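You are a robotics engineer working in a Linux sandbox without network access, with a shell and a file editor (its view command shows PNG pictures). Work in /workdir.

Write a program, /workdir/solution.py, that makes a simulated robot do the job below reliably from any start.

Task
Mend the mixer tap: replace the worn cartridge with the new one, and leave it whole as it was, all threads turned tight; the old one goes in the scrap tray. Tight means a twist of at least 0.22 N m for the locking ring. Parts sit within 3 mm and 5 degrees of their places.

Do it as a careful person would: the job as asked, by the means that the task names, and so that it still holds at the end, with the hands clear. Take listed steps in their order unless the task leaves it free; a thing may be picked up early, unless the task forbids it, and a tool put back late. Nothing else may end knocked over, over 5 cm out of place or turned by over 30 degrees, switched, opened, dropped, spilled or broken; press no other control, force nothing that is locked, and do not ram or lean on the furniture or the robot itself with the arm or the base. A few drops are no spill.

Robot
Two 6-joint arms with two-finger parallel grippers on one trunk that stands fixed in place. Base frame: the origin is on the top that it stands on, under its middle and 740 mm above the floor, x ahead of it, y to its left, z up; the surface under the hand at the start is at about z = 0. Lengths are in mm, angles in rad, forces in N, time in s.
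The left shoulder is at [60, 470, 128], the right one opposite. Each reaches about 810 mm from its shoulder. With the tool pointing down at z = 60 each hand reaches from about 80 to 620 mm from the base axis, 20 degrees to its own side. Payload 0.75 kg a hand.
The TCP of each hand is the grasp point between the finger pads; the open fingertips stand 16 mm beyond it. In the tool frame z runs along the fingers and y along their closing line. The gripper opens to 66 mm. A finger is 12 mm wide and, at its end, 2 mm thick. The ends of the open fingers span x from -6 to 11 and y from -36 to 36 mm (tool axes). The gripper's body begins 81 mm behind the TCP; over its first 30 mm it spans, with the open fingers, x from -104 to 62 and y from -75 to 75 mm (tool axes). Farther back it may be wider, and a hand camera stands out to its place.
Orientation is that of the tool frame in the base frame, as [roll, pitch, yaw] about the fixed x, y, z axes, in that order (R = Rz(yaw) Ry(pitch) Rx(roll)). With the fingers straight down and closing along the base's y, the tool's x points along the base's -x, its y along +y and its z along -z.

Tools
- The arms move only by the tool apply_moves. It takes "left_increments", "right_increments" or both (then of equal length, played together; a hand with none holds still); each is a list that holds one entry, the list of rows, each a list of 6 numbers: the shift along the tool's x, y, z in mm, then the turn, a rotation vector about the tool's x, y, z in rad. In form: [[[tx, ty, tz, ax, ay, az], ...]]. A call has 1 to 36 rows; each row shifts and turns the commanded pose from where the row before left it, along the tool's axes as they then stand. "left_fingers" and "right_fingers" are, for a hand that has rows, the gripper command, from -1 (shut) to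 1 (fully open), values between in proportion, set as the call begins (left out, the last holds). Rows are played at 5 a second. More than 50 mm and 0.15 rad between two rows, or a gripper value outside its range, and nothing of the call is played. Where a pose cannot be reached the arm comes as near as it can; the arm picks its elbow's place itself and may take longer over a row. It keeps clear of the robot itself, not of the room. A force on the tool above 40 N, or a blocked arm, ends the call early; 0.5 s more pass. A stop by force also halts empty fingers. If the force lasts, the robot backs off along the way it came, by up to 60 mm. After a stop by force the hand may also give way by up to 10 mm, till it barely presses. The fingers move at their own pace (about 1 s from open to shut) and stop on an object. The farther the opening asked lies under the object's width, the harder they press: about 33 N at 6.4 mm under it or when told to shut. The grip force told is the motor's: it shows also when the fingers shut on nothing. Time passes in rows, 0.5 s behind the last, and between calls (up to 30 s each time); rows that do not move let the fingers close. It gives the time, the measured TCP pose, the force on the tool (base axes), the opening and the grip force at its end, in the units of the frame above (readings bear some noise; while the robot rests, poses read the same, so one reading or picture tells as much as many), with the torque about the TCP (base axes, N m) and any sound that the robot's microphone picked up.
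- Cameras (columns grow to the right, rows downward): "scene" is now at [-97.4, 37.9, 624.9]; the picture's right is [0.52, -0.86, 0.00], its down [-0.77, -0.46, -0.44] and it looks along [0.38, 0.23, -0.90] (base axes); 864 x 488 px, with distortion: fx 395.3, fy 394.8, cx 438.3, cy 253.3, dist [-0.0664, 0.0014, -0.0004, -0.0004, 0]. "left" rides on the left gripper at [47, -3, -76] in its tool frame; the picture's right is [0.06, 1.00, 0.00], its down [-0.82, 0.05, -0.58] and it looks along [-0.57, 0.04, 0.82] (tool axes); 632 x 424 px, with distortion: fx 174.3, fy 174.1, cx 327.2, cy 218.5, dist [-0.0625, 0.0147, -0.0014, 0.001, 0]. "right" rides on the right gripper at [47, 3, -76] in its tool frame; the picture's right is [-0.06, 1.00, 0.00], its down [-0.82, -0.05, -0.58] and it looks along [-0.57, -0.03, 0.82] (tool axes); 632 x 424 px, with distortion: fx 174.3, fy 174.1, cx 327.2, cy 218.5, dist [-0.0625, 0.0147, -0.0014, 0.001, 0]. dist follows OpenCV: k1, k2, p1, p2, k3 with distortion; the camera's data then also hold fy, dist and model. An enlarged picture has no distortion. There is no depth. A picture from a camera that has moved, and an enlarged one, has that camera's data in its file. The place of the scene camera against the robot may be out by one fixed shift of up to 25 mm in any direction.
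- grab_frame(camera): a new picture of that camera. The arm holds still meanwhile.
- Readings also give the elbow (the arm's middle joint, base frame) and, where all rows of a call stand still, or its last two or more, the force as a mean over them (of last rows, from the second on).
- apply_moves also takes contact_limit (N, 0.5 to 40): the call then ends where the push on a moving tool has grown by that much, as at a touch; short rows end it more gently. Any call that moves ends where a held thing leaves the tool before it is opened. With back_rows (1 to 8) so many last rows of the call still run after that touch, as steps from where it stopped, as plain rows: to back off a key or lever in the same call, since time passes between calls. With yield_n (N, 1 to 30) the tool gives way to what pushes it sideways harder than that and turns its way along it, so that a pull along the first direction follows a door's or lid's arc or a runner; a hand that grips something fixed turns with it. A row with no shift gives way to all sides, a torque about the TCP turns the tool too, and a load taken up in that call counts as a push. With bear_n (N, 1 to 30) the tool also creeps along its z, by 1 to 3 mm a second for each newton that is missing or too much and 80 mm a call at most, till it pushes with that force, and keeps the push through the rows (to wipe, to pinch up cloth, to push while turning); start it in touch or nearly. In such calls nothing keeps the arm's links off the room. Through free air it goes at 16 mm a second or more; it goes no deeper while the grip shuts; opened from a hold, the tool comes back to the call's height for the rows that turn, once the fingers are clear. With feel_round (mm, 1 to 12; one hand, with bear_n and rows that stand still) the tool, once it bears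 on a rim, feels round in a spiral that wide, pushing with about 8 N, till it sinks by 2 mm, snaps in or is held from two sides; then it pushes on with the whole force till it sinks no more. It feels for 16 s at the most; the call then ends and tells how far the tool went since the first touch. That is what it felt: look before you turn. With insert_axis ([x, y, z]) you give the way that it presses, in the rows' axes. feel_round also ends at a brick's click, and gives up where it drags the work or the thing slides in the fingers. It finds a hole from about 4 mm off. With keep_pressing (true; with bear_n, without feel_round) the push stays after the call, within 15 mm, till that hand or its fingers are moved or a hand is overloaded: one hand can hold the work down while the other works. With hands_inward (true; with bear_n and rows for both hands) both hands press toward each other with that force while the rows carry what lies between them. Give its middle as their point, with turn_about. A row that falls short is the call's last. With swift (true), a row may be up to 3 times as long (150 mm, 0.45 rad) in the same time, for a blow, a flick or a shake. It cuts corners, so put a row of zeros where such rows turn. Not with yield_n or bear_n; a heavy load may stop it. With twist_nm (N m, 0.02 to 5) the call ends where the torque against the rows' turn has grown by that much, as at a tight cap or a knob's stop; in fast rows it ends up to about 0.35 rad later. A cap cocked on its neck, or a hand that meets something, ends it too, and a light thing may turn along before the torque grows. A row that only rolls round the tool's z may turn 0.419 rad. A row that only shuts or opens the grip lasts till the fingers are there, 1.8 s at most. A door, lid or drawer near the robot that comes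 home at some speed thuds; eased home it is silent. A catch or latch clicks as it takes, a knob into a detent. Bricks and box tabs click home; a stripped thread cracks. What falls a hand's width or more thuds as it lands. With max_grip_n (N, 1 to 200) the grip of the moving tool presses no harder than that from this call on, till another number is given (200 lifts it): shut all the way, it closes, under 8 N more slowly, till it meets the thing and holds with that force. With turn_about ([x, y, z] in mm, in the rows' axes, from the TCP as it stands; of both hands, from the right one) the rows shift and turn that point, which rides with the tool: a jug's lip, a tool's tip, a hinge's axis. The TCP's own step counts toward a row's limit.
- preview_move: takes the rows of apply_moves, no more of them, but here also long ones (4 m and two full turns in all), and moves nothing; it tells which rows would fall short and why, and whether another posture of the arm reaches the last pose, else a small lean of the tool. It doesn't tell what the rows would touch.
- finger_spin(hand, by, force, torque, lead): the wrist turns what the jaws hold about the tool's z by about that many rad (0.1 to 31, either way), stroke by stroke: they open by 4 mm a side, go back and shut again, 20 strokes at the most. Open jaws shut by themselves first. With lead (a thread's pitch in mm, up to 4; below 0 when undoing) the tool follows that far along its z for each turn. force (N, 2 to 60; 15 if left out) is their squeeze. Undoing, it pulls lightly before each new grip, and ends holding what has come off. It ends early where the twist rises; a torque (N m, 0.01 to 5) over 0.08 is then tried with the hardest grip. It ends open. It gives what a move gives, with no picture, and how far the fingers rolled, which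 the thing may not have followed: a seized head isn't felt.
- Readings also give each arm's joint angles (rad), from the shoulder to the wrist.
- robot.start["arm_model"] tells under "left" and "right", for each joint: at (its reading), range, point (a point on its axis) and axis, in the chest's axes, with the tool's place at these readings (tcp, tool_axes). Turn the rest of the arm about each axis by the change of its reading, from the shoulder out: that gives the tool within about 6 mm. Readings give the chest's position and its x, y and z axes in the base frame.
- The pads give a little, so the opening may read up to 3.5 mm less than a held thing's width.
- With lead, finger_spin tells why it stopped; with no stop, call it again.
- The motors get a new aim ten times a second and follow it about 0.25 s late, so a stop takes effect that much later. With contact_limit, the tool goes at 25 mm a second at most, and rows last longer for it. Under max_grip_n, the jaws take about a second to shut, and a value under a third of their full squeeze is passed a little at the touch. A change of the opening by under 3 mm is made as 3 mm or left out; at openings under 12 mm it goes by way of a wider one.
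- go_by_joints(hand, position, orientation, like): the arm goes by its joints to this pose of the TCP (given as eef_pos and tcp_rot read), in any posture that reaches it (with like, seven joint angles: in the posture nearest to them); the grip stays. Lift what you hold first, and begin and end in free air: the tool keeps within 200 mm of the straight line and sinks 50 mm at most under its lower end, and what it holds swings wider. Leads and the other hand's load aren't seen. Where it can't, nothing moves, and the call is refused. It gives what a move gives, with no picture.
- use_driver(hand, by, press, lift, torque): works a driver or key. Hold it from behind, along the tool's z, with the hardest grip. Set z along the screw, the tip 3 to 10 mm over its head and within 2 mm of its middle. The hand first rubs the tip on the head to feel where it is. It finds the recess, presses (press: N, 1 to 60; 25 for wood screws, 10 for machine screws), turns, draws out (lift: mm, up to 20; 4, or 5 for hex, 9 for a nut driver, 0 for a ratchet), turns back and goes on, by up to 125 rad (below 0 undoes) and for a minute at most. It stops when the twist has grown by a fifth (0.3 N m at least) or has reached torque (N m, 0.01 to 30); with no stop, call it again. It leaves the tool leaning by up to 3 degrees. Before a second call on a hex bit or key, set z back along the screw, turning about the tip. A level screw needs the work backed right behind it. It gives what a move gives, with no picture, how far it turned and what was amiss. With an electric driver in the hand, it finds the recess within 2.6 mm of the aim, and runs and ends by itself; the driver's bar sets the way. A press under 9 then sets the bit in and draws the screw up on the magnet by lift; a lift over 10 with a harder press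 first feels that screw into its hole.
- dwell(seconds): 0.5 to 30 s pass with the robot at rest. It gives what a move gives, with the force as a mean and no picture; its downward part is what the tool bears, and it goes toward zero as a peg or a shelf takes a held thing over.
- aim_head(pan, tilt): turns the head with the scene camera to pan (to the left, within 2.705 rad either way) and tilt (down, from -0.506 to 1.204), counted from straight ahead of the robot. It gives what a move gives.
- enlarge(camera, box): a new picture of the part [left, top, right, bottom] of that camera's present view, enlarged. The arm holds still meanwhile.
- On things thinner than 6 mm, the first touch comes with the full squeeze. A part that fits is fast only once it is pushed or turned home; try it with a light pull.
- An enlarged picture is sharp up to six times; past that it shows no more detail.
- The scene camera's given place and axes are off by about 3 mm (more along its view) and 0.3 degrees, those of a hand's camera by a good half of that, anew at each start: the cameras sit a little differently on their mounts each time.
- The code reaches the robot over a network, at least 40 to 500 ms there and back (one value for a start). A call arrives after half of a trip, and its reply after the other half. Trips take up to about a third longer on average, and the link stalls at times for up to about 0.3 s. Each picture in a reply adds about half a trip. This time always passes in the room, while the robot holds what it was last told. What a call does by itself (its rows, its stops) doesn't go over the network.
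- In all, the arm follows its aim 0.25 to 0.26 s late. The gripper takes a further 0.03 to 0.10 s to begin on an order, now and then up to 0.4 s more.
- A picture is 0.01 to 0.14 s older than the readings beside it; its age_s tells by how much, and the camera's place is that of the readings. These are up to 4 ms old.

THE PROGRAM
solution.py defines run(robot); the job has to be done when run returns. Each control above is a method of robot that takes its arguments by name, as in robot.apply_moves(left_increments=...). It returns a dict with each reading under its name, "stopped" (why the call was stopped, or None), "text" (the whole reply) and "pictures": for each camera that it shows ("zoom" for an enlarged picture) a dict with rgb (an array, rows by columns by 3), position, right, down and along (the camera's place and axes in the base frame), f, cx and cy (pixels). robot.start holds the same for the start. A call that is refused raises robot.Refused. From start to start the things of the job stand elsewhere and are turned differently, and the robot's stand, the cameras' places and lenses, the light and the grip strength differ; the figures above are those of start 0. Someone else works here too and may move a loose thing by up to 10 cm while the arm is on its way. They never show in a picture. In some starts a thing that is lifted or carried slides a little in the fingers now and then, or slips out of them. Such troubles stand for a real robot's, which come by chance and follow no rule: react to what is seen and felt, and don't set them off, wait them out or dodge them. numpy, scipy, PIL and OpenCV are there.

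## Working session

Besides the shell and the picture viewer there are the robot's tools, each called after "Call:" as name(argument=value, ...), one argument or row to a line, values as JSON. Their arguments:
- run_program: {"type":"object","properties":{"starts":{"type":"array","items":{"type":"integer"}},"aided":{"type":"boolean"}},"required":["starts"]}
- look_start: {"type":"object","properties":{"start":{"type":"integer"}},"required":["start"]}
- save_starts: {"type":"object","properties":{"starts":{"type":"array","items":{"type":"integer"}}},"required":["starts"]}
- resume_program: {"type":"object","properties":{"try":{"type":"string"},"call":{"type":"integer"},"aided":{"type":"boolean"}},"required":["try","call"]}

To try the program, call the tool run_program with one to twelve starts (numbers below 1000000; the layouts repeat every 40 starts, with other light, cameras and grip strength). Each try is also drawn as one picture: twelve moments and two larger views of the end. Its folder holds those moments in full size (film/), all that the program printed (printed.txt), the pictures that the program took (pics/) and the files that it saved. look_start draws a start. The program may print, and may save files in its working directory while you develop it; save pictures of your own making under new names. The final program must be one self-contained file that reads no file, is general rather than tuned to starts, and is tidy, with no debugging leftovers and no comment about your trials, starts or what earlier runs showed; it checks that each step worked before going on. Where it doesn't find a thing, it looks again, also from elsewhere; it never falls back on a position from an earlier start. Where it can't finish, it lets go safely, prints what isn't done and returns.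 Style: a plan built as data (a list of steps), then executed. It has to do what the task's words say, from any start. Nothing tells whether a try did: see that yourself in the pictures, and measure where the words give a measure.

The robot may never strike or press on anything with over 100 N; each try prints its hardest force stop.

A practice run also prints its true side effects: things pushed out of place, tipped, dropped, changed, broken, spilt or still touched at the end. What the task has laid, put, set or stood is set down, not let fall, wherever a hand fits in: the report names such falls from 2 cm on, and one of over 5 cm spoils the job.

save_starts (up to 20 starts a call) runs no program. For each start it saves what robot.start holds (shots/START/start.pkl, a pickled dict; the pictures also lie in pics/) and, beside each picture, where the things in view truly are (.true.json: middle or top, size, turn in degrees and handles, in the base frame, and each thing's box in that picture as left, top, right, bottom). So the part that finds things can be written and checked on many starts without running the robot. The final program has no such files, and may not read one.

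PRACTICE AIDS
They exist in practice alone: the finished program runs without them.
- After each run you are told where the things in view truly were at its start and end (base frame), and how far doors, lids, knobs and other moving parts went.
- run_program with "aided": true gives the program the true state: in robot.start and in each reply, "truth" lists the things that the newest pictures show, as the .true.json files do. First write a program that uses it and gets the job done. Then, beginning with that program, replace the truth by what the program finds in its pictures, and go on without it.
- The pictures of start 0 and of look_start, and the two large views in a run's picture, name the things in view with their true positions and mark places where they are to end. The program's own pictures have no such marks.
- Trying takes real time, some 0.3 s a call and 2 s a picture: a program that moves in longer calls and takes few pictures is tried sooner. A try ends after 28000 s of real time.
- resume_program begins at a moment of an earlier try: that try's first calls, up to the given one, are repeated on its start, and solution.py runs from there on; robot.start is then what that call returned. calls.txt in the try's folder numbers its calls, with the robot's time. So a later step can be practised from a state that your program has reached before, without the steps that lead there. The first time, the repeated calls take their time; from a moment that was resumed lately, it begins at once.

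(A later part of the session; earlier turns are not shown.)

```bash
cd /workdir; cat src/10_head.py src/20_poses.py; cat src/30_hand.py
```

```text
"""Replace the worn cartridge of a mixer tap.

Lengths are in mm, angles in rad, forces in N. Poses are 4 x 4 matrices in the base frame.
The frame of a part has its origin in the middle of its foot and z up along its axis.
"""
import copy
from itertools import islice, product

import cv2
import numpy as np
from scipy.ndimage import gaussian_filter, gaussian_filter1d, map_coordinates
from scipy.spatial import cKDTree
from scipy.spatial.transform import Rotation


class Trouble(Exception):
    """A step cannot go on as planned."""


# ---------------------------------------------------------------- poses

def rotation(vector):
    return cv2.Rodrigues(np.array(vector, float))[0]


def rotation_vector(matrix):
    return cv2.Rodrigues(np.ascontiguousarray(matrix[:3, :3]))[0].ravel()


def frame(position, axes=np.eye(3)):
    pose = np.eye(4)
    pose[:3, :3], pose[:3, 3] = axes, position
    return pose


def upright(position, yaw=0.0):
    return frame(position, rotation([0, 0, yaw]))


def pointing_down(position, yaw):
    """Tool pose with the fingers straight down and the hand camera on the side of yaw."""
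    return upright(position, yaw) @ np.diag([1.0, -1.0, -1.0, 1.0])


def raised(pose, height):
    return frame([0, 0, height]) @ pose


def at_height(pose, height):
    return raised(pose, height - pose[2, 3])


def backed(tool, distance):
    """A tool pose drawn back along the fingers."""
    return tool @ frame([0, 0, -distance])


def around(point, reach):
    """Points on a level circle."""
    angles = np.linspace(0, 2 * np.pi, 12, endpoint=False)
    return np.asarray(point) + reach * np.column_stack([np.cos(angles), np.sin(angles), 0 * angles])


def inverse(pose):
    return frame(-pose[:3, :3].T @ pose[:3, 3], pose[:3, :3].T)


def placed(pose, points):
    return np.asarray(points, float) @ pose[:3, :3].T + pose[:3, 3]


def each_placed(poses, points):
    return points @ poses[:, :3, :3].swapaxes(1, 2) + poses[:, None, :3, 3]


def difference(goal, pose):
    """Shift and turn, in base axes, that lead from pose to goal."""
    return np.r_[goal[:3, 3] - pose[:3, 3], rotation_vector(goal[:3, :3] @ pose[:3, :3].T)]


def yaw_of(pose):
    return np.arctan2(pose[1, 0], pose[0, 0])


def lean_of(pose):
    return np.arccos(np.clip(pose[2, 2], -1, 1))


def wrapped(angle, period=2 * np.pi):
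    return (angle + period / 2) % period - period / 2


def length(vectors):
    return np.linalg.norm(vectors, axis=-1)


def unit(vectors):
    return vectors / np.maximum(length(vectors), 1e-9)[..., None]


def span(reach, step):
    return np.arange(-int(reach / step), int(reach / step) + 1) * step


def lattice(*axes):
    return np.stack(np.meshgrid(*axes), -1).reshape(-1, len(axes))


def turns(yaws, pitches, rolls):
    """The rotations for all these angles, in degrees."""
    return Rotation.from_euler("ZYX", lattice(yaws, pitches, rolls), degrees=True).as_matrix()


# ---------------------------------------------------------------- arms

JOINTS = [0, 1, 3, 4, 5, 6]
STIFFNESS = np.array([90.0, 200, 220, 20, 37, 10])     # of the joints, in N m per rad
DRAG = 6.0                          # the push that the joints' friction feigns on the way down
FINGERTIP = 16.0
TRAVEL = 232.0                      # height of the tool between places
REACH = 530.0                       # how far from its shoulder a hand can point straight down over the tap
CAMERA_PLACE = {"left": [46.4, -2.8, -75.9], "right": [46.4, 2.8, -75.9]}
POST = np.zeros(2)                  # the foot of the head's post
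HEAD_AIMS = [(1.1, 1.2), (-1.1, 1.2), (0.1, 1.12)]


class Chain:
    """Kinematics of one arm."""

    def __init__(self, model, chest):
        self.rest = np.array(model["at"])[JOINTS]
        self.points = np.array(model["point"])[JOINTS] + chest
        self.axes = unit(np.array(model["axis"])[JOINTS])
        self.low, self.high = np.array(model["range"])[JOINTS].T
        self.low[2] += 0.30             # nearly stretched, the arm falls short of its aims
        self.low[4], self.high[4] = 0.3, self.high[4] - 0.05
        left, _, right = np.linalg.svd(np.array(model["tool_axes"]).T)
        self.tool = frame(np.array(model["tcp"]) + chest, left @ right)
        self.shoulder = self.points[0, :2]

    def corrected(self, offsets, lift):
        """The same arm with its joints beyond their readings by offsets, and standing higher by lift."""
        chain = copy.copy(self)
        chain.rest, chain.points, chain.tool = self.rest - offsets, self.points + [0, 0, lift], raised(self.tool, lift)
        return chain

    def forward(self, angles, with_jacobian=False):
        pose, axes, points = np.eye(4), [], []
        for axis, point, angle in zip(self.axes, self.points, angles - self.rest):
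            axes.append(pose[:3, :3] @ axis)
            points.append(placed(pose, point))
            turn = rotation(axis * angle)
            pose = pose @ frame(point - turn @ point, turn)
        pose = pose @ self.tool
        if not with_jacobian:
            return pose
        return pose, np.hstack([np.cross(axes, pose[:3, 3] - points), axes]).T

    def solve(self, goal, angles=None):
        """Joint angles for a pose, near the given ones or elbow up; None if there are none."""
        fresh = angles is None
        if fresh:
            x, y = goal[:2, 3] - self.shoulder
            angles = np.array([np.arctan2(y, x) * self.axes[0, 2], 0, 1.6, 0, 1.54, 0])
            angles[5] = wrapped(yaw_of(goal) - yaw_of(self.forward(angles)))
        for _ in range(40):
            pose, jacobian = self.forward(angles, True)
            error = difference(goal, pose)
            if length(error[:3]) < 0.01 and length(error[3:]) < 1e-4:
                return np.r_[angles[:5], wrapped(angles[5])] if fresh else angles
            step = np.linalg.lstsq(jacobian, error, rcond=None)[0]
            angles = angles + step / max(1.0, np.abs(step).max() / 0.3)
        return None

    def allows(self, angles, margin=0.02):
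        return angles is not None and bool(np.all((angles > self.low + margin) & (angles < self.high - margin)))


class Eye:
    """One of the robot's cameras."""

    def __init__(self, robot, side):
        self.robot, self.side = robot, side
        self.wood = None                # the table top's colour in this camera

    def look(self, points=None):
        """A new picture; enlarged around the points if there are any."""
        if points is None:
            view = self.view_of(self.robot.grab_frame(camera=self.side)["pictures"][self.side])
            self.wood = view.table_colour() if self.wood is None else self.wood
        else:
            if self.wood is None:
                self.look()
            box = View(self.robot.start["pictures"][self.side], self.camera).box_round(points)
            view = self.view_of(self.robot.enlarge(camera=self.side, box=box)["pictures"]["zoom"])
        view.colours = Colours(view.rgb, self.wood)
        return view


class Head(Eye):
    """The scene camera."""

    def __init__(self, robot):
        super().__init__(robot, "scene")
        self.shift = np.zeros(3)        # of its true place from the stated one
        self.stated = stated_pose(robot.start["pictures"]["scene"])

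    @property
    def camera(self):
        return frame(self.shift) @ self.stated

    def view_of(self, picture):
        self.stated = stated_pose(picture)
        return View(picture, self.camera)

    def survey(self):
        """Pictures of the whole table, the one straight ahead first."""
        views = []
        for pan, tilt in HEAD_AIMS:
            self.robot.aim_head(pan=pan, tilt=tilt)
            views.insert(0, self.look())
        return views


class Hand(Eye):
    """One arm with its gripper and camera. It corrects for the joints' zero errors and friction."""

    def __init__(self, robot, side):
        super().__init__(robot, side)
        self.chain = Chain(robot.start["arm_model"][side], np.array(robot.start["chest position"]))
        self.true = self.chain          # where the readings really put the tool
        self.bias = np.zeros(6)         # learnt part of the lead that the command needs
        self._read(robot.start)
        self.command = self.reading
        camera = stated_pose(robot.start["pictures"][side])
        self.stated_mount = frame(CAMERA_PLACE[side], self.reading[:3, :3].T @ camera[:3, :3])
        self.stated_error = frame(camera[:3, 3] - placed(self.reading, CAMERA_PLACE[side]))
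        self.mount = self.stated_mount  # the camera in the tool frame
        self.measured = False           # whether the mount has been fitted to pictures
        self.home = pointing_down([300, 0.93 * self.chain.shoulder[1], 326], np.pi)
        self.part = self.held = None    # what it carries, and its pose in the tool frame
        self.girth = 0.0                # how wide that is between the fingers
        self.other = None
        self.hurdle = lambda place: 0   # how much higher than usual a place has to be passed

    # -- state

    def _read(self, reply):
        roll, pitch, yaw = reply[self.side + "_tcp_rot"]
        axes = rotation([0, 0, yaw]) @ rotation([0, pitch, 0]) @ rotation([roll, 0, 0])
        self.reading = frame(reply[self.side + "_eef_pos"], axes)
        angles = np.array(reply[self.side + "_joint angles"])[JOINTS]
        exact = self.chain.solve(self.reading, angles)
        self.angles = angles if exact is None else exact
        self.force = np.array(reply.get(self.side + "_mean force", reply[self.side + "_force"]))
        self.twist = float(np.array(reply[self.side + "_torque"]) @ axes[:, 2])
        self.width = reply[self.side + "_gripper_width"]
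        text = reply.get("text", "")
        self.stopped = reply.get("stopped") or ("out of reach" if "hand out of reach" in text else None)
        self.heard = "".join(line for line in text.splitlines() if line.startswith("heard:"))

    @property
    def tool(self):
        return self.true.forward(self.angles)

    def distance(self, places):
        return length(places[..., :2] - self.chain.shoulder)

    def reaches(self, goal, margin=0.04):
        return self.chain.allows(self.true.solve(goal), margin)

    def yaw_for(self, place, wrist):
        """The yaw that the tool has over a place when its last joint stands at wrist."""
        x, y = np.asarray(place)[:2] - self.chain.shoulder
        return np.arctan2(y, x) + np.pi + wrist + (self.chain.rest - self.true.rest)[5]

    # -- pictures

    @property
    def camera(self):
        return self.tool @ self.mount

    def view_of(self, picture):
        angles = self.chain.solve(inverse(self.stated_error) @ stated_pose(picture) @ inverse(self.stated_mount), self.angles)
        view = View(picture, None)
        view.angles = self.angles if angles is None else angles
        view.pose = self.true.forward(view.angles) @ self.mount
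        view.covered = finger_mask(view, self)
        return view

    def level_by(self, seen):
        """Correct the zero errors of the wrist by a thing on the table that was seen at this pose."""
        tool, jacobian = self.true.forward(self.angles, True)
        offsets = np.linalg.solve(jacobian[3:5, 3:5], np.cross(seen[:3, 2], [0, 0, 1])[:2])
        turned = self.true.corrected(np.r_[0, 0, 0, offsets, 0], 0)
        seen = turned.forward(self.angles) @ inverse(tool) @ seen
        self.true = turned.corrected(np.zeros(6), -seen[2, 3])
        return at_height(seen, 0)

    # -- moves

    def _rows(self, commands):
        rows, last = [], self.command
        for command in commands:
            step = inverse(last) @ command
            turn = rotation_vector(step)
            parts = int(max(length(step[:3, 3]) / 49, length(turn) / 0.148)) + 1
            for part in range(parts):
                shift = rotation(-turn * part / parts) @ step[:3, 3] / parts
                rows.append(np.r_[shift, turn / parts].tolist())
            last = command
        return rows

    def _play(self, rows, **options):
        """Play rows, rounded as finely as the robot takes them. False if the move was stopped."""
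        for first in range(0, len(rows), 36):
            batch = [[round(value, 1 if k < 3 else 4) for k, value in enumerate(row)] for row in rows[first:first + 36]]
            self._read(self.robot.apply_moves(**{self.side + "_increments": [batch]}, **options))
            if self.stopped:
                self.command = self.reading
                return False
            for row in batch:
                self.command = self.command @ frame(row[:3], rotation(row[3:]))
        return True

    def _lead(self, directions, angles):
        """How far the command must run ahead of joints that move in these directions."""
        load = 0.035 * (self.distance(self.chain.forward(angles)[:3, 3]) - 250)
        friction = np.array([2.5, 11.5 + load, 8, 2, 3.5, 2.5])
        return self.bias + (directions * friction - [0, 6.5 + load, 0, 0, 0, 0]) / 1000

    def _commands(self, path):
        steps = np.diff([self.angles, *path], axis=0)
        return [self.chain.forward(angles + self._lead(np.tanh(step / 0.002), angles))
                for angles, step in zip(path, steps)]

    def follow(self, path):
        """Go through a list of joint angles. False if the move was stopped."""
        before = path[-2] if len(path) > 1 else self.angles
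        if not self._play(self._rows(self._commands(path))):
            if self.part is not None and "left the tool" in self.stopped:
                self.feel_hold()
            return False
        self._learn(np.where(np.abs(path[-1] - before) > 0.004, np.sign(path[-1] - before), 0), 0.4)
        return True

    def _lag(self):
        aim = self.chain.solve(self.command, self.angles)
        return self._lead(np.zeros(6), self.angles) if aim is None else aim - self.angles

    def _learn(self, directions, gain):
        surprise = np.clip(self._lag() - self._lead(directions, self.angles), -0.01, 0.01)
        self.bias = self.bias + gain * np.abs(directions) * surprise

    def _posture(self, pose, wrist=None, near=None, bent=0.16):
        """Joint angles for a pose, with the last one set if it is given. Far out the tool leans to keep the elbow bent."""
        outward = unit(np.r_[pose[:2, 3] - self.chain.shoulder, 0])
        for lean in np.arange(0, 0.6, 0.015):
            angles = self.true.solve(frame(pose[:3, 3], rotation(np.cross(outward, [0, 0, lean])) @ pose[:3, :3]), near)
            if angles is not None and self.chain.allows(np.r_[angles[:5], 0], np.array([0.04, 0.04, bent, 0.04, 0.04, 0])):
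                return angles if wrist is None else np.r_[angles[:5], wrist]
        raise Trouble("the %s arm cannot reach there" % self.side)

    def move(self, goal, step=15):
        """Go straight to a nearby pose. False if the move was stopped."""
        start, path = self.tool, [self.angles]
        change = difference(goal, start)
        count = int(max(length(change[:3]) / step, length(change[3:]) / 0.12)) + 1
        for share in np.arange(1, count + 1) / count:
            pose = frame(start[:3, 3] + share * change[:3], rotation(share * change[3:]) @ start[:3, :3])
            path.append(self._posture(pose, near=path[-1], bent=0.04))
        return self.follow(path[1:])

    def route(self, goal, height, berth):
        """Joint angles for going up to height, taking the goal's slant, crossing round the camera post and going down."""
        start, wrist, final = self.tool, np.clip(self.angles[5], -3, 3), self.true.solve(goal)
        if not self.chain.allows(final, 0.04):
            final = self._posture(goal, np.clip(wrapped(yaw_of(goal) - self.yaw_for(goal[:2, 3], 0)), -3, 3), bent=0.04)
        here, there = start[:2, 3], goal[:2, 3]
        first, last = (max(height + self.hurdle(end[:2, 3]), end[2, 3]) for end in (start, goal))
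        hinge, swing = unit(np.cross(start[:3, 2], goal[:3, 2])), np.arccos(min(start[:3, 2] @ goal[:3, 2], 1))
        poses = [at_height(start, z) for z in spaced(start[2, 3], first, 30)]
        poses += [frame([*here, first], rotation(hinge * angle) @ start[:3, :3]) for angle in spaced(0, swing, 0.12)[:-1]]
        path = [self._posture(pose, wrist) for pose in poses]
        count = int(max(length(there - here) / 30, abs(last - first) / 30, abs(final[5] - wrist) / 0.135)) + 1
        for share in np.arange(0, count + 1) / count:
            place = here + (there - here) * share
            for centre, room in ((POST, berth), (self.chain.shoulder, 220)):
                ends = min(length(here - centre) + 450 * share, length(there - centre) + 450 * (1 - share), room)
                place = centre + unit(place - centre) * max(length(place - centre), ends)
            pose = frame(np.r_[place, max(first + (last - first) * share, height + self.hurdle(place))], goal[:3, :3])
            path.append(self._posture(pose, wrist + (final[5] - wrist) * share))
        path += [self._posture(at_height(goal, z), final[5]) for z in [last, *spaced(last, goal[2, 3], 25)][:-1]]
        return [angles for angles, after in zip(path, path[1:] + [final]) if np.abs(after - angles).max() > 0.004] + [final]

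    def clears_robot(self, path):
        """Whether the hand keeps clear of the robot itself on a path."""
        commands = [self.command, *self._commands(path)[::-(len(path) // 36 + 1)][::-1]]
        places = np.array(commands)[1:, :2, 3]
        if length(places - POST).min() > 200 and self.distance(places).min() > 260:
            return True
        rows = [np.r_[step[:3, 3], rotation_vector(step)].tolist() for step in np.linalg.inv(commands[:-1]) @ commands[1:]]
        answer = self.robot.preview_move(**{self.side + "_increments": [rows]})["text"]
        return "every row is in reach" in answer or "the other arm" in answer       # which is taken away first

    def way_to(self, goal, height=TRAVEL):
        """A route that keeps clear of the robot itself, or None."""
        try:
            return next(filter(self.clears_robot, (self.route(goal, height, berth) for berth in (170, 230))), None)
        except Trouble:
            return None

    def gets_to(self, goal):
        return self.reaches(goal) and self.reaches(backed(goal, 45)) and self.way_to(goal) is not None

    def _go(self, goal, height):
        if not self.follow(self.way_to(goal, height) or self.route(goal, height, 230)):
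            raise Trouble("the %s arm was stopped on its way (%s)" % (self.side, self.stopped))

    def withdraw(self):
        if length((self.home - self.tool)[:3, 3]) > 60:
            self._go(self.home, TRAVEL + 10)

    def travel(self, goal, height):
        self.other.withdraw()
        self._go(goal, height)

    def _change_to(self, pose):
        """The change of the joint angles that leads to a pose close by."""
        error = difference(pose, self.tool)
        if length(error[:3]) > 35 or length(error[3:]) > 0.35:
            raise Trouble("the %s hand is not where it should be" % self.side)
        return self._posture(pose, near=self.angles, bent=0.04) - self.angles

    def nudge(self, change, learn=True):
        """Ask the joints for one small change, each from the edge of its friction."""
        directions = np.sign(change) * (np.abs(change) > np.array([0.8, 1.2, 1.2, 1.2, 1.2, 3]) / 1000)
        lag, lead, before = self._lag(), self._lead(directions, self.angles), self.angles
        lead = np.where((directions == 0) | (directions * (lag - lead) > 0), lag, lead)
        free = self._play(self._rows([self.chain.forward(before + np.abs(directions) * change + lead)]))
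        if free and learn:
            self._learn(directions * ((self.angles - before) * directions > 0.0015), 0.6)
        return free

    def settle(self, goal, across=0.5, along=1.5, tries=8):
        """Bring the fingertips, or the foot of what they carry, exactly to a nearby pose of the tool.

        The wrist, which moves more finely than the arm, takes up the last of the error.
        """
        tip = frame([0, 0, 8] if self.part is None else self.held[:3, 3])
        for _ in range(tries):
            pose, jacobian = self.true.forward(self.angles, True)
            jacobian[:3] += np.cross(jacobian[3:].T, pose[:3, :3] @ tip[:3, 3]).T
            error = difference(goal @ tip, pose @ tip)
            level = abs(error[2]) < along
            if level and length(error[:2]) < across and length(error[3:]) < 0.015 or self.force[2] > 19:
                break
            change = np.r_[0, 0, 0, np.linalg.solve(jacobian[[0, 1, 5], 3:], error[[0, 1, 5]])]
            if not level or length((error - jacobian @ change)[3:]) > 0.012:
                change = self._change_to(goal)
            if not self.nudge(change):
                raise Trouble("the %s hand met something" % self.side)

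    def lower(self, goal, step=2.5, push=7.0, slanting=False):
        """Go down to a pose in small steps, straight or along the fingers. True if the tool met that push on the way."""
        way = goal[:3, 2] / goal[2, 2] if slanting else np.array([0, 0, 1.0])
        for _ in range(int(max(0, self.tool[2, 3] - goal[2, 3]) / step) + 12):
            left = self.tool[2, 3] - goal[2, 3]
            if left < 0.7:
                return False
            change = self._change_to(frame(way * max(left - step, 0)) @ goal)
            if not self.nudge(change, learn=self.force[2] < DRAG + 3) or self.force[2] > DRAG + push:
                return True
        return True

    def _leaning(self, force):
        """The command under which the tool pushes straight down with this force."""
        change = -force * self.true.forward(self.angles, True)[1][2] * [0, 1, 1, 0, 0, 0] / STIFFNESS / 1000
        return self.chain.forward(self.angles + change + self._lead(np.sign(change), self.angles))

    def press(self, force):
        """Push down; below zero pull up; with zero stop pushing."""
        return self._play(self._rows([self._leaning(force)]))

    def roll(self, angle, force=None, advance=0.0, pace=0.3, **options):
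        """Turn about the tool's axis (clockwise from above), pushing with a force and going along the axis."""
        count = int(abs(angle) / pace) + 1
        rows = [] if force is None else self._rows([self._leaning(force)])
        return self._play(rows + [[0, 0, advance / count, 0, 0, angle / count]] * count, **options)

    def fingers(self, opening):
        self._play(self._rows([self._leaning(0)]), **{self.side + "_fingers": float(np.clip(opening / 33 - 1, -1, 1))})
        return self.width

    def holds(self):
        """Whether the fingers still have the part, and not just the tip of a stem."""
        return self.fingers(0) > 0.7 * self.girth

    def feel_hold(self):
        if not self.holds():
            raise Trouble("the %s slipped out" % self.part.name)


def spaced(start, end, step):
    """Even steps from start, which is left out, to end."""
    count = int(np.ceil(abs(end - start) / step - 0.01))
    return list(np.linspace(start, end, count + 1)[1:])
```

```bash
cd /workdir; ls runs | tail -20; ls runs/045 | head; ls runs/039; cat fl.sh lg.py dev_tail.py dev_fall.py
```

```text
043_start263
043_start264
043_start265
043_start266
044_start280
044_start283
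044_start286
044_start289
044_start292
044_start295
044_start298
044_start301
045_start286
045_start298
045_start304
045_start307
045_start320
045_start323
045_start326
045_start329
#!/bin/bash
python3 lg.py $1 $2 'DROP|TROUBLE|MAKESH|GRIP|out of reach|STOP|SEEN' $3 $4 | sed 's/recover\/stand_up\///; s/ near / /; s/ score / /; s/ q \[.*//; s/locking //; s/ cartridge//; s/ (. s)//; s/at \[[^]]*\] //; s/ low / /' | cut -c1-140 | awk '!($2=="SEEN3" && match($0,/\] (-[0-9.]+|0\.[01][0-9]) tilt/))' | awk '{k=$2 $3; if (k=="NOGRIP" && p==k) {c++} else {if (c) print "   ..." c " more"; c=0; print}; p=k}'
import sys,re
# lg.py run start pattern [from to]
run,s=sys.argv[1:3]; pat=sys.argv[3] if len(sys.argv)>3 else ''; lo,hi=(map(int,sys.argv[4:6]) if len(sys.argv)>5 else (0,99999)); n=0
for l in open(f'runs/{run}_start{s}/log.txt'):
    l=l.rstrip(); m=re.match(r' *(\d+) ',l)
    if m: n=int(m[1])
    if lo<=n<=hi and re.search(pat,l):
        if m and re.match(r' *\d+ +[\d.]+ [lr] ',l): l='%d %s %s%s'%(n,l[12],'/'.join(l[14:58].split()[0].split('/')[-3:])[-24:],re.sub(' +',' ',l[58:])); l=re.sub(r'stopped in row \d+ \(\w+ hand\): (.{0,40}).*?(heard.*)?$',r'STOP \1 \2',l)
        print(re.sub(' +',' ',l)[:200])


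# ================= development harness (not part of the final program)
import pickle as _pickle, sys as _sys, time as _time, traceback as _tb
np.set_printoptions(precision=2, suppress=True, linewidth=200)
_log = open('log.txt', 'w'); _G = {'n': 0, 'truth': {}, 'clock': 0, 'views': [], 'job': None, 'matches': []}
def log(*a): print(*a, file=_log, flush=True)
def _who(skip=2):
    names = []; f = _sys._getframe(skip)
    while f and f.f_code.co_name not in ('run', '_run', '<module>', 'attempt'):
        names.append(f.f_code.co_name); f = f.f_back
    return '/'.join(n for n in names[::-1] if not n.startswith('_') and not n.startswith('<'))
class _Rec:
    def __init__(s, robot):
        s._r = robot; s.start = robot.start; s.Refused = robot.Refused; s.f = open('rec.pkl', 'wb'); s.keep('start', {}, robot.start, '')
    def keep(s, name, kw, r, who):
        d = {k: v for k, v in r.items() if k != 'pictures'}
        d['pictures'] = {c: {k: v for k, v in p.items() if k != 'rgb'} for c, p in r.get('pictures', {}).items()}
        _pickle.dump((name, kw, d, who), s.f); s.f.flush(); _G['clock'] = r.get('clock', _G['clock']); _G['reply'] = r
        if r.get('truth') and name not in ('apply_moves',):
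            tr = r['truth']; lists = [tr] if isinstance(tr, list) else [v['things'] if isinstance(v, dict) else v for v in tr.values()]
            for L in lists:
                for t in L:
                    if isinstance(t, dict) and 'centre' in t: _G['truth'][t['name']] = t
    def __getattr__(s, name):
        def call(**kw):
            r = getattr(s._r, name)(**kw); _G['n'] += 1; s.keep(name, kw, r, _who())
            if name == 'preview_move' and 'every row is in reach' not in r['text']: log('   preview:', r['text'][:300])
            return r
        return call
_play0 = Hand._play
def _play(self, rows, **options):
    ok = _play0(self, rows, **options); t = self.tool; job = _G['job']; p = t[:3, 3]
    if job.tap is not None and length(p[:2] - job.tap[:2, 3]) < 40: p = placed(inverse(job.tap), p)
    log('%4d %6.1f %s %-44s p%7.1f%7.1f%7.1f tilt%4.1f q6%5.2f F%5.1f%5.1f%6.1f tw%5.2f w%5.1f %s %s' % (_G['n'], _G['clock'], self.side[0], _who()[-44:], *p, np.degrees(np.arccos(min(1, -t[2, 2]))), self.angles[5], *self.force, self.twist, self.width, self.stopped or '', self.heard[:90]))
    return ok
Hand._play = _play
_look0 = Eye.look
def _look(self, points=None):
    view = _look0(self, points); job = _G['job']; hand = self if isinstance(self, Hand) else None; view.n = _G['n']
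    _G['views'].append(dict(n=_G['n'], who=_who(2), pose=view.pose, angles=view.angles, tool=hand and hand.tool, width=hand and hand.width, mount=hand and hand.mount, side=self.side, truth=dict(_G['truth']), tap=job.tap, wood=self.wood, places={p.name: v for p, v in job.places.items()}, held=hand and hand.held))
    _pickle.dump(_G['views'], open('views.pkl', 'wb')); log('%4d        picture %s %s' % (_G['n'], self.side, _who(2)))
    return view
Eye.look = _look
def _wrap(name):
    f0 = getattr(Match, name)
    def _f(self, *a):
        t = _time.process_time(); self.share = 0; pose = f0(self, *a); guess = a[0] if name == 'standing' else a[0] @ a[1]
        _G['matches'].append(dict(n=self.view.n, kind=name, part=self.part.name, args=a, pose=pose, share=self.share, who=_who(2))); _pickle.dump(_G['matches'], open('matches.pkl', 'wb'))
        text = 'none'
        if pose is not None:
            d = inverse(guess) @ pose; text = 'at %s off %s turn %s' % (pose[:3, 3].round(1), d[:3, 3].round(1), np.degrees(rotation_vector(d)).round(1))
            if _who(2).endswith('on_tap'): d = inverse(_G['job'].seat(self.part)) @ pose; text = 'seat %s turn %s' % (d[:3, 3].round(1), np.degrees(rotation_vector(d)).round(1))
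            if name == 'in_fingers': text += ' held %s' % (inverse(a[0]) @ pose)[:3, 3].round(1)
        log('%4d        MATCH %s %s share %.2f %s (%.1f s)' % (self.view.n, _who(2), self.part.name, self.share, text, _time.process_time() - t))
        return pose
    setattr(Match, name, _f)
_wrap('standing'); _wrap('in_fingers')
_init0 = Job.__init__
def _init(self, robot): _G['job'] = self; _init0(self, robot)
Job.__init__ = _init
_ag0 = Calibration.agreeing
def _ag(c):
    a = _ag0(c)
    if len(c.sights) >= 4: log('CAL dq', np.degrees(c.values[:5]), 'mount', c.values[5:8], np.degrees(c.values[8:11]), 'lift %.1f' % c.values[14], 'tap', c.tap[:2, 3], '%.1f' % np.degrees(yaw_of(c.tap)), 'agree', a, len(c.sights))
    return a
Calibration.agreeing = _ag
_ref0 = Match.refine
def _ref(self, *a):
    pose, share = _ref0(self, *a); self.share = max(getattr(self, 'share', 0), share); return pose, share
Match.refine = _ref
_tray0 = Job.see_tray
def _tray(self, views):
    ok = _tray0(self, views); log('TRAY', len(views), ok, None if self.tray is None else (self.tray[:2, 3], round(np.degrees(yaw_of(self.tray))))); return ok
Job.see_tray = _tray
_ti0 = Trouble.__init__
def _ti(self, *a): _ti0(self, *a); log('%4d        TROUBLE %s: %s' % (_G['n'], _who(2), a[0]))
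Trouble.__init__ = _ti
_at0 = attempt
def attempt(robot, action, *a):
    def _traced(*a):
        try: action(*a)
        except ValueError: log(_tb.format_exc()); print('VALUEERROR', _tb.format_exc()[-500:]); raise
    return _at0(robot, _traced, *a)
_af0 = Calibration.add_fingers
def _af(c, view): _af0(c, view); log('FINGERS', c.hand.side, c.fingers and np.sum(np.abs(c.fingers[0].misses(c.hand.mount)) < 1.2), c.values[5:8])
Calibration.add_fingers = _af
_run0 = run
def run(robot):
    t = _time.time()
    try: _run0(_Rec(robot))
    except Exception: log(_tb.format_exc()); print(_tb.format_exc()[-600:])
    print('calls', _G['n'], 'clock', _G['clock'], 'real %.0f' % (_time.time() - t), 'MB', __import__('resource').getrusage(0).ru_maxrss // 1024)

# ================= development: log the recovery of fallen parts
TRUE_NAMES = {'lever': 'tap lever'}
def true_of(job, part):
    t = _G['truth'].get(TRUE_NAMES.get(part.name, part.name))
    if t is None or 'tap0' not in _G: return np.zeros(3), None
    place = np.array(t['centre'], float); place[:2] += job.tap[:2, 3] - _G['tap0']
    return place, t.get('tilt')
_fn0 = Job.find_new
def _fn(job):
    if 'locking ring' in _G['truth']: _G['tap0'] = np.array(_G['truth']['locking ring']['centre'][:2], float)
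    _fn0(job)
PLAN[2] = (PLAN[2][0], _fn)
_lp0 = Job.likely_places
def _lp(self, part):
    for p in _lp0(self, part): log('%4d LIKELY %s' % (_G['n'], part.name), p.round(), 'TRUE', *true_of(self, part)); yield p
Job.likely_places = _lp
_add0 = Sighting.add
def _add(self, hand, reach):
    _add0(self, hand, reach); self.rec = getattr(self, 'rec', []) + [(self.views[-1].n, self.place.copy(), reach)]; self.side = hand.side
Sighting.add = _add
_st0 = Sighting.settle
def _st(self, reach):
    t = _time.process_time(); ok = _st0(self, reach); pose, part = self.pose, self.part; true, tilt = true_of(_G['job'], part)
    _G['matches'].append(dict(n=self.rec[-1][0], kind='fallen', rec=self.rec, part=part.name, slack=self.slack, pose=pose, share=self.score, true=true, tilt=tilt, side=self.side, who=_who(2))); _pickle.dump(_G['matches'], open('matches.pkl', 'wb'))
    text = 'at %s tilt %.0f low %.1f err %s' % (pose[:3, 3].round(), np.degrees(np.arccos(np.clip(pose[2, 2], -1, 1))), part.lowest(pose), (placed(pose, [38, 0, 22.5] if part is LEVER else [0, 0, part.height / 2]) - true).round())
    log('%4d SEEN%d %s %s near %s score %.2f %s TRUE %s %s (%.0f s)' % (_G['n'], len(self.rec), self.side, part.name, self.place.round(), self.score, text, true.round(), tilt, _time.process_time() - t))
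    return ok
Sighting.settle = _st
_fg0 = Job.fallen_grip
def _fg(self, hand, part, pose, pinches, most=4.0):
    t = _time.process_time(); hold = _fg0(self, hand, part, pose, pinches, most)
    if hold is None: log('%4d NO GRIP %s %s most %.1f (%.1f s)' % (_G['n'], 'regular' if pinches is part.pinches else 'makeshift', pose[:3, 3].round(), most, _time.process_time() - t)); return
    grip, pinch, _ = hold; tool = inverse(pose) @ grip
    if pinches is not part.pinches: log('%4d MAKESHIFT %s width %d at %s askew %.0f in tap %s' % (_G['n'], part.name, pinch.width, placed(tool, [0, 0, 6]).round(), np.degrees(np.arcsin(min(1, abs(tool[2, 1])))), placed(inverse(self.tap), pose[:3, 3]).round()))
    if most > 3: log('%4d GRIPGAP roomy %.0f snug %.0f' % (_G['n'], *(clearance(grip, pinch.opening, self.obstacles(part), b) for b in (ROOMY, SNUG))))
    log('%4d GRIP%s slant %.0f side %.0f swing %.0f lean %.0f height %.1f q %s' % (_G['n'], '?' * int(most < 3), *np.degrees(np.arccos(np.clip([-grip[2, 2], np.sqrt(1 - grip[2, 1] ** 2), -tool[2, 2], part.landing(inverse(tool))[2, 2]], -1, 1))), hand_height(grip, pinch.opening) - part.lowest(pose), hand.true.solve(grip))); return hold
Job.fallen_grip = _fgls: cannot access 'runs/045': No such file or directory
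ls: cannot access 'runs/039': No such file or directory
```

```bash
cd /workdir; grep -h "stopped\|out of reach" runs/03[4-9]_*/log.txt runs/04[0-3]_*/log.txt | awk '{print $4}' | sort | uniq -c | sort -rn | head -20; echo; grep -H "unscrew" runs/0[34]*/log.txt | grep "stopped\|out of reach" | cut -c1-260
```

```text
     10 fit_lever/push/press
      7 the
      3 ghtings/likely_places/finish/withdraw/follow
      3 fit_lever/bring_over/fetch/pick/move/follow
      3 /stand_up/sightings/see_fallen/travel/follow
      2 remove/take_off/move/follow
      2 remove/put_aside/carry/travel/follow
      2 ng_over/fetch/stand_up/turn_over/move/follow
      2 fit_new/bring_over/fetch/pick/move/follow
      2 fit_lever/bring_over/carry/travel/follow
      1 scrap_worn/fetch/take_off/move/follow
      1 remove/take_off/pull_loose/press
      1 remove/stand_up/turn_over/move/follow
      1 remove/put_aside/move/follow
      1 free_hands/put_aside/set_down/lower/nudge
      1 fit_ring/bring_over/carry/travel/follow
      1 fit_new/bring_over/carry/travel/follow
      1 finish/withdraw/follow
      1 d_up/turn_over/put_aside/carry/travel/follow

runs/045_start329/log.txt: 223  269.2 l remove/take_off/unscrew/roll                 p   18.6  -21.2  156.9 tilt 3.5 q6-1.05 F  0.5  2.7   2.5 tw 0.05 w 26.5 stopped in row 8 (left hand): the force on the tool passed its limit at 47 N (the readings are from af
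runs/045_start329/log.txt: 224  270.9 l remove/take_off/unscrew/roll                 p   22.5  -27.0  157.7 tilt 3.1 q6-0.69 F  0.0 -1.6  -0.3 tw-0.08 w  0.0 stopped in row 3 (left hand): the held thing left the tool; the commanded pose is now the measured one
```

```bash
cd /workdir; python3 lg.py 045 320 'STOP|reach|TROUBLE' | head -30; python3 lg.py 045 329 'STOP|TROUBLE|DROP' | head
```

```text
 65 TROUBLE remove/put_aside/carry/travel/feel_hold: the lever slipped out
 111 TROUBLE remove/stand_up: the lever has fallen where it cannot be seen or reached
 153 TROUBLE remove/stand_up/sightings/see_fallen/travel: the left arm was stopped on its way (stopped in row 7 (left hand): the force on the tool passed its limit at 40 N (the readings are from after
 155 TROUBLE remove/stand_up/sightings/see_fallen/travel: the left arm was stopped on its way (stopped in row 2 (left hand): the force on the tool passed its limit at 40 N (the readings are from after
 157 TROUBLE free_hands/move: the left arm cannot reach there
DROP lever [166.92 -29.83 230.95] after 46.16789101374042
 72 TROUBLE remove/put_aside/carry/travel/feel_hold: the lever slipped out
DROP locking ring [165.19 -29.88 191.83] after 26.206674694096105
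 190 TROUBLE remove/take_off/move/feel_hold: the locking ring slipped out
 229 TROUBLE remove/take_off/unscrew/take_new_hold/settle: the left hand is not where it should be
DROP worn cartridge [169.21 -0.81 232.68] after 64.7846390168313
 299 TROUBLE scrap_worn/carry/travel/feel_hold: the worn cartridge slipped out
 381 TROUBLE scrap_worn/stand_up: the worn cartridge has fallen where it cannot be seen or reached
 461 TROUBLE scrap_worn/stand_up: the worn cartridge has fallen where it cannot be seen or reached
 541 TROUBLE scrap_worn/stand_up: the worn cartridge has fallen where it cannot be seen or reached
```

```bash
cd /workdir; python3 lg.py 045 329 '' 185 232; echo; python3 lg.py 045 320 '' 140 160
```

```text
185 l unscrew/move/follow p -0.7 0.4 165.6 tilt 0.3 q6 2.67 F -3.9 17.4 -9.3 tw-0.04 w 52.9
186 l take_off/move/follow p -1.0 0.4 191.8 tilt 0.0 q6 2.67 F -4.4 24.6 -9.5 tw 0.01 w 52.9
DROP locking ring [165.19 -29.88 191.83] after 26.206674694096105
187 l take_off/move/fingers p -0.7 0.5 192.6 tilt 0.0 q6 2.67 F -0.6 3.9 -3.1 tw 0.02 w 58.8
188 l take_off/move/fingers p -0.7 0.6 192.9 tilt 0.0 q6 2.67 F -1.2 9.1 -0.2 tw 0.04 w 8.7
189 l move/holds/fingers p -0.4 0.7 193.5 tilt 0.1 q6 2.67 F -2.7 18.2 -3.2 tw 0.01 w 8.7
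190 l feel_hold/holds/fingers p -0.5 0.8 193.7 tilt 0.1 q6 2.67 F 0.8 2.1 0.2 tw 0.02 w 8.7
 190 TROUBLE remove/take_off/move/feel_hold: the locking ring slipped out
191 l free_hands/holds/fingers p -0.8 0.6 194.5 tilt 0.0 q6 2.67 F -3.5 18.8 -4.0 tw-0.03 w 8.7
192 l free_hands/lower/nudge p -1.3 1.0 192.8 tilt 0.3 q6 2.67 F 4.6-20.8 7.7 tw-0.01 w 8.7
193 l free_hands/lower/nudge p -1.0 1.1 192.8 tilt 0.4 q6 2.67 F 5.3-21.4 8.7 tw 0.02 w 8.7
194 l free_hands/lower/nudge p -1.5 0.8 192.6 tilt 0.8 q6 2.67 F 3.7-21.5 23.0 tw-0.04 w 8.7
195 l free_hands/press p -1.2 0.7 192.6 tilt 1.1 q6 2.67 F 4.8-22.2 12.4 tw-0.00 w 8.7
196 l free_hands/fingers p -0.4 0.9 193.2 tilt 0.9 q6 2.67 F -2.5 8.9 -2.9 tw-0.01 w 28.6
197 l free_hands/move/follow p -1.9 1.3 227.6 tilt 0.5 q6 2.67 F -4.2 26.6 -12.9 tw 0.02 w 28.6
198 l remove/is_on_tap/fingers p -1.9 1.5 228.4 tilt 0.5 q6 2.67 F -4.0 19.9 -10.6 tw-0.00 w 65.6
200 l is_on_tap/travel/follow p 0.3 0.3 232.8 tilt 0.3 q6 0.00 F 6.9-29.8 11.9 tw 0.00 w 65.6
 201 picture left remove/is_on_tap/see_on_tap
 201 MATCH remove/is_on_tap/see_on_tap locking ring share 0.87 seat [-0.6 -0.8 6.1] turn [ 0.2 -0.7 -0. ] (0.1 s)
202 l crew/grip_on_tap/fingers p 0.6 0.5 233.5 tilt 0.1 q6 0.00 F -1.0 9.8 -7.0 tw 0.01 w 65.6
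204 l see_on_tap/travel/follow p 0.7 0.3 178.0 tilt 0.4 q6-2.70 F 1.5 -7.1 -2.6 tw-0.04 w 65.6
 205 picture left remove/take_off/unscrew/grip_on_tap/see_on_tap
 205 MATCH remove/take_off/unscrew/grip_on_tap/see_on_tap locking ring share 0.75 seat [-0.2 1.1 6.1] turn [-0.5 0.6 -0. ] (0.1 s)
206 l grasp/settle/nudge p 0.7 0.6 183.7 tilt 0.1 q6-2.71 F 0.1 3.2 -8.0 tw-0.00 w 65.6
207 l grasp/settle/nudge p -0.2 -0.1 185.8 tilt 0.3 q6-2.70 F 0.1 -2.4 -3.8 tw 0.01 w 65.6
208 l grasp/settle/nudge p -0.1 -1.0 183.6 tilt 0.2 q6-2.70 F -0.1 -1.4 4.7 tw-0.04 w 65.6
209 l grasp/settle/nudge p 0.3 -0.3 181.8 tilt 0.2 q6-2.70 F 0.2 0.3 2.0 tw-0.03 w 65.6
210 l grasp/settle/nudge p -0.1 2.2 182.5 tilt 0.2 q6-2.69 F -4.6 22.7 -9.6 tw 0.03 w 65.6
211 l grasp/settle/nudge p -0.5 0.7 183.5 tilt 0.1 q6-2.70 F -6.2 23.4 -8.9 tw-0.03 w 65.6
212 l grasp/settle/nudge p -0.4 -0.5 183.9 tilt 0.2 q6-2.71 F -3.6 16.4 -6.0 tw-0.01 w 65.6
213 l grasp/lower/nudge p -1.1 -0.4 179.6 tilt 0.1 q6-2.70 F 5.0-26.0 7.6 tw 0.02 w 65.6
214 l grasp/lower/nudge p 0.3 0.1 176.3 tilt 0.1 q6-2.70 F 4.7-26.4 7.0 tw-0.00 w 65.6
215 l grasp/lower/nudge p 0.8 -0.1 173.4 tilt 0.1 q6-2.70 F 5.2-25.8 6.8 tw 0.05 w 65.6
216 l grasp/lower/nudge p -0.6 -0.1 169.9 tilt 0.1 q6-2.69 F 0.7 1.1 4.5 tw 0.04 w 65.6
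217 l grasp/lower/nudge p -0.3 -0.3 166.8 tilt 0.1 q6-2.70 F 3.2-20.7 3.2 tw-0.04 w 65.6
218 l grasp/lower/nudge p 0.4 0.2 163.0 tilt 0.2 q6-2.71 F 5.1-26.0 6.5 tw-0.06 w 65.6
219 l grasp/lower/nudge p -0.3 0.5 159.6 tilt 0.3 q6-2.70 F 1.9 -4.5 6.9 tw 0.02 w 65.6
220 l grasp/lower/nudge p 0.0 0.1 154.4 tilt 0.3 q6-2.70 F 1.3 -5.7 7.0 tw 0.01 w 65.6
221 l grasp/settle/nudge p 0.4 0.5 156.8 tilt 0.1 q6-2.70 F -0.1 -2.6 -5.8 tw 0.01 w 65.6
222 l rip_on_tap/grasp/fingers p -0.5 0.8 157.0 tilt 0.3 q6-2.71 F -2.3 2.8 -0.6 tw-0.06 w 52.9
223 l take_off/unscrew/roll p 18.6 -21.2 156.9 tilt 3.5 q6-1.05 F 0.5 2.7 2.5 tw 0.05 w 26.5 STOP the force on the tool passed its limit a 
224 l take_off/unscrew/roll p 22.5 -27.0 157.7 tilt 3.1 q6-0.69 F 0.0 -1.6 -0.3 tw-0.08 w 0.0 STOP the held thing left the tool; the comman 
225 l take_off/unscrew/roll p 24.1 -29.3 157.1 tilt 2.8 q6 1.09 F 3.6 -8.2 0.7 tw 0.09 w 0.0
226 l unscrew/move/follow p 24.1 -28.5 160.2 tilt 2.7 q6 1.09 F -2.0 4.0 -8.4 tw-0.07 w 0.0
227 l crew/take_new_hold/press p 23.8 -27.7 160.4 tilt 2.4 q6 1.09 F 0.1 -2.8 -3.7 tw-0.04 w 0.0
228 l ew/take_new_hold/fingers p 208.8 0.4 162.6 tilt 2.5 q6 1.09 F 13.2-15.7 3.2 tw-0.18 w 65.3
229 l screw/take_new_hold/roll p 220.0 0.2 168.1 tilt 2.0 q6-2.68 F 16.8 -3.9 3.6 tw-0.41 w 63.6
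 229 TROUBLE remove/take_off/unscrew/take_new_hold/settle: the left hand is not where it should be
230 l free_hands/press p 220.6 0.3 168.5 tilt 1.9 q6-2.68 F 4.2 -7.9 0.4 tw-0.04 w 65.3
231 l free_hands/fingers p 220.5 0.0 168.7 tilt 1.8 q6-2.68 F 3.2 -9.5 1.1 tw-0.01 w 65.5
232 l free_hands/move/follow p 218.1 1.8 238.5 tilt 1.3 q6-2.69 F -6.5 23.7 -13.2 tw-0.08 w 65.6

 140 picture left remove/stand_up/sightings/see_fallen/add
141 l see_fallen/travel/follow p 243.0 92.9 232.9 tilt 0.3 q6 2.09 F -5.4 13.5 -6.7 tw 0.05 w 65.9
 142 picture left remove/stand_up/sightings/see_fallen/add
 142 SEEN3 left lever near [274. 156. 18.] score 0.25 at [289. 78. 52.] tilt 57 low -0.7 err [ 5. 3. -4.] TRUE [278. 116. 39.] 52 (6 s)
 142 LIKELY lever [253. 47. 58.] TRUE [278.08 116.3 39. ] 52
143 l tings/see_fallen/fingers p 241.9 91.0 233.2 tilt 0.7 q6 2.10 F 2.2 -6.4 2.1 tw-0.00 w 65.9
144 l see_fallen/travel/follow p 18.4 4.7 231.2 tilt 0.3 q6-2.09 F-12.5 21.0 -11.0 tw 0.01 w 65.9
 145 picture left remove/stand_up/sightings/see_fallen/add
146 l see_fallen/travel/follow p 221.0 109.2 232.7 tilt 0.2 q6-0.01 F 7.0-14.1 6.3 tw 0.01 w 65.9
 147 picture left remove/stand_up/sightings/see_fallen/add
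148 l see_fallen/travel/follow p 212.0 -12.2 230.3 tilt 0.1 q6 2.10 F -7.1 22.6 -11.3 tw 0.01 w 65.9
 149 picture left remove/stand_up/sightings/see_fallen/add
 149 SEEN3 left lever near [253. 47. 58.] score 0.31 at [315. 64. 75.] tilt 119 low 39.6 err [ 4. -79. 44.] TRUE [278. 116. 39.] 52 (5 s)
 149 LIKELY lever [329. 55. 58.] TRUE [278.08 116.3 39. ] 52
150 l tings/see_fallen/fingers p 212.0 -12.3 231.0 tilt 0.1 q6 2.10 F 0.8 -3.6 1.6 tw 0.05 w 65.9
151 l see_fallen/travel/follow p 392.7 66.6 235.8 tilt 0.7 q6-2.10 F -5.2 5.7 -2.6 tw 0.02 w 65.9
 152 picture left remove/stand_up/sightings/see_fallen/add
153 l see_fallen/travel/follow p 381.5 65.2 229.2 tilt 2.3 q6-1.72 F 19.7-25.0 19.9 tw-0.06 w 65.9 STOP the force on the tool passed its limit a 
 153 TROUBLE remove/stand_up/sightings/see_fallen/travel: the left arm was stopped on its way (stopped in row 7 (left hand): the force on the tool passed its limit at 40 N (the readings are from after
 153 LIKELY lever [326. 21. 188.] TRUE [278.08 116.3 39. ] 52
154 l tings/see_fallen/fingers p 383.9 65.2 232.7 tilt 1.5 q6-1.72 F 7.3-10.4 4.0 tw 0.07 w 65.9
155 l see_fallen/travel/follow p 384.7 65.0 223.3 tilt 2.8 q6-1.72 F -1.2 1.1 -6.0 tw-0.05 w 65.9 STOP the force on the tool passed its limit a 
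 155 TROUBLE remove/stand_up/sightings/see_fallen/travel: the left arm was stopped on its way (stopped in row 2 (left hand): the force on the tool passed its limit at 40 N (the readings are from after
156 l free_hands/press p 383.9 65.0 228.7 tilt 2.1 q6-1.72 F -3.7 5.3 -10.4 tw-0.06 w 65.9
157 l free_hands/fingers p 380.6 68.5 245.3 tilt 1.2 q6-1.72 F 20.8-24.9 22.2 tw-0.02 w 65.9
 157 TROUBLE free_hands/move: the left arm cannot reach there
159 l finish/withdraw/follow p 295.6 443.8 332.5 tilt 1.6 q6 0.07 F 9.8 -1.4 7.3 tw 0.06 w 65.9
```

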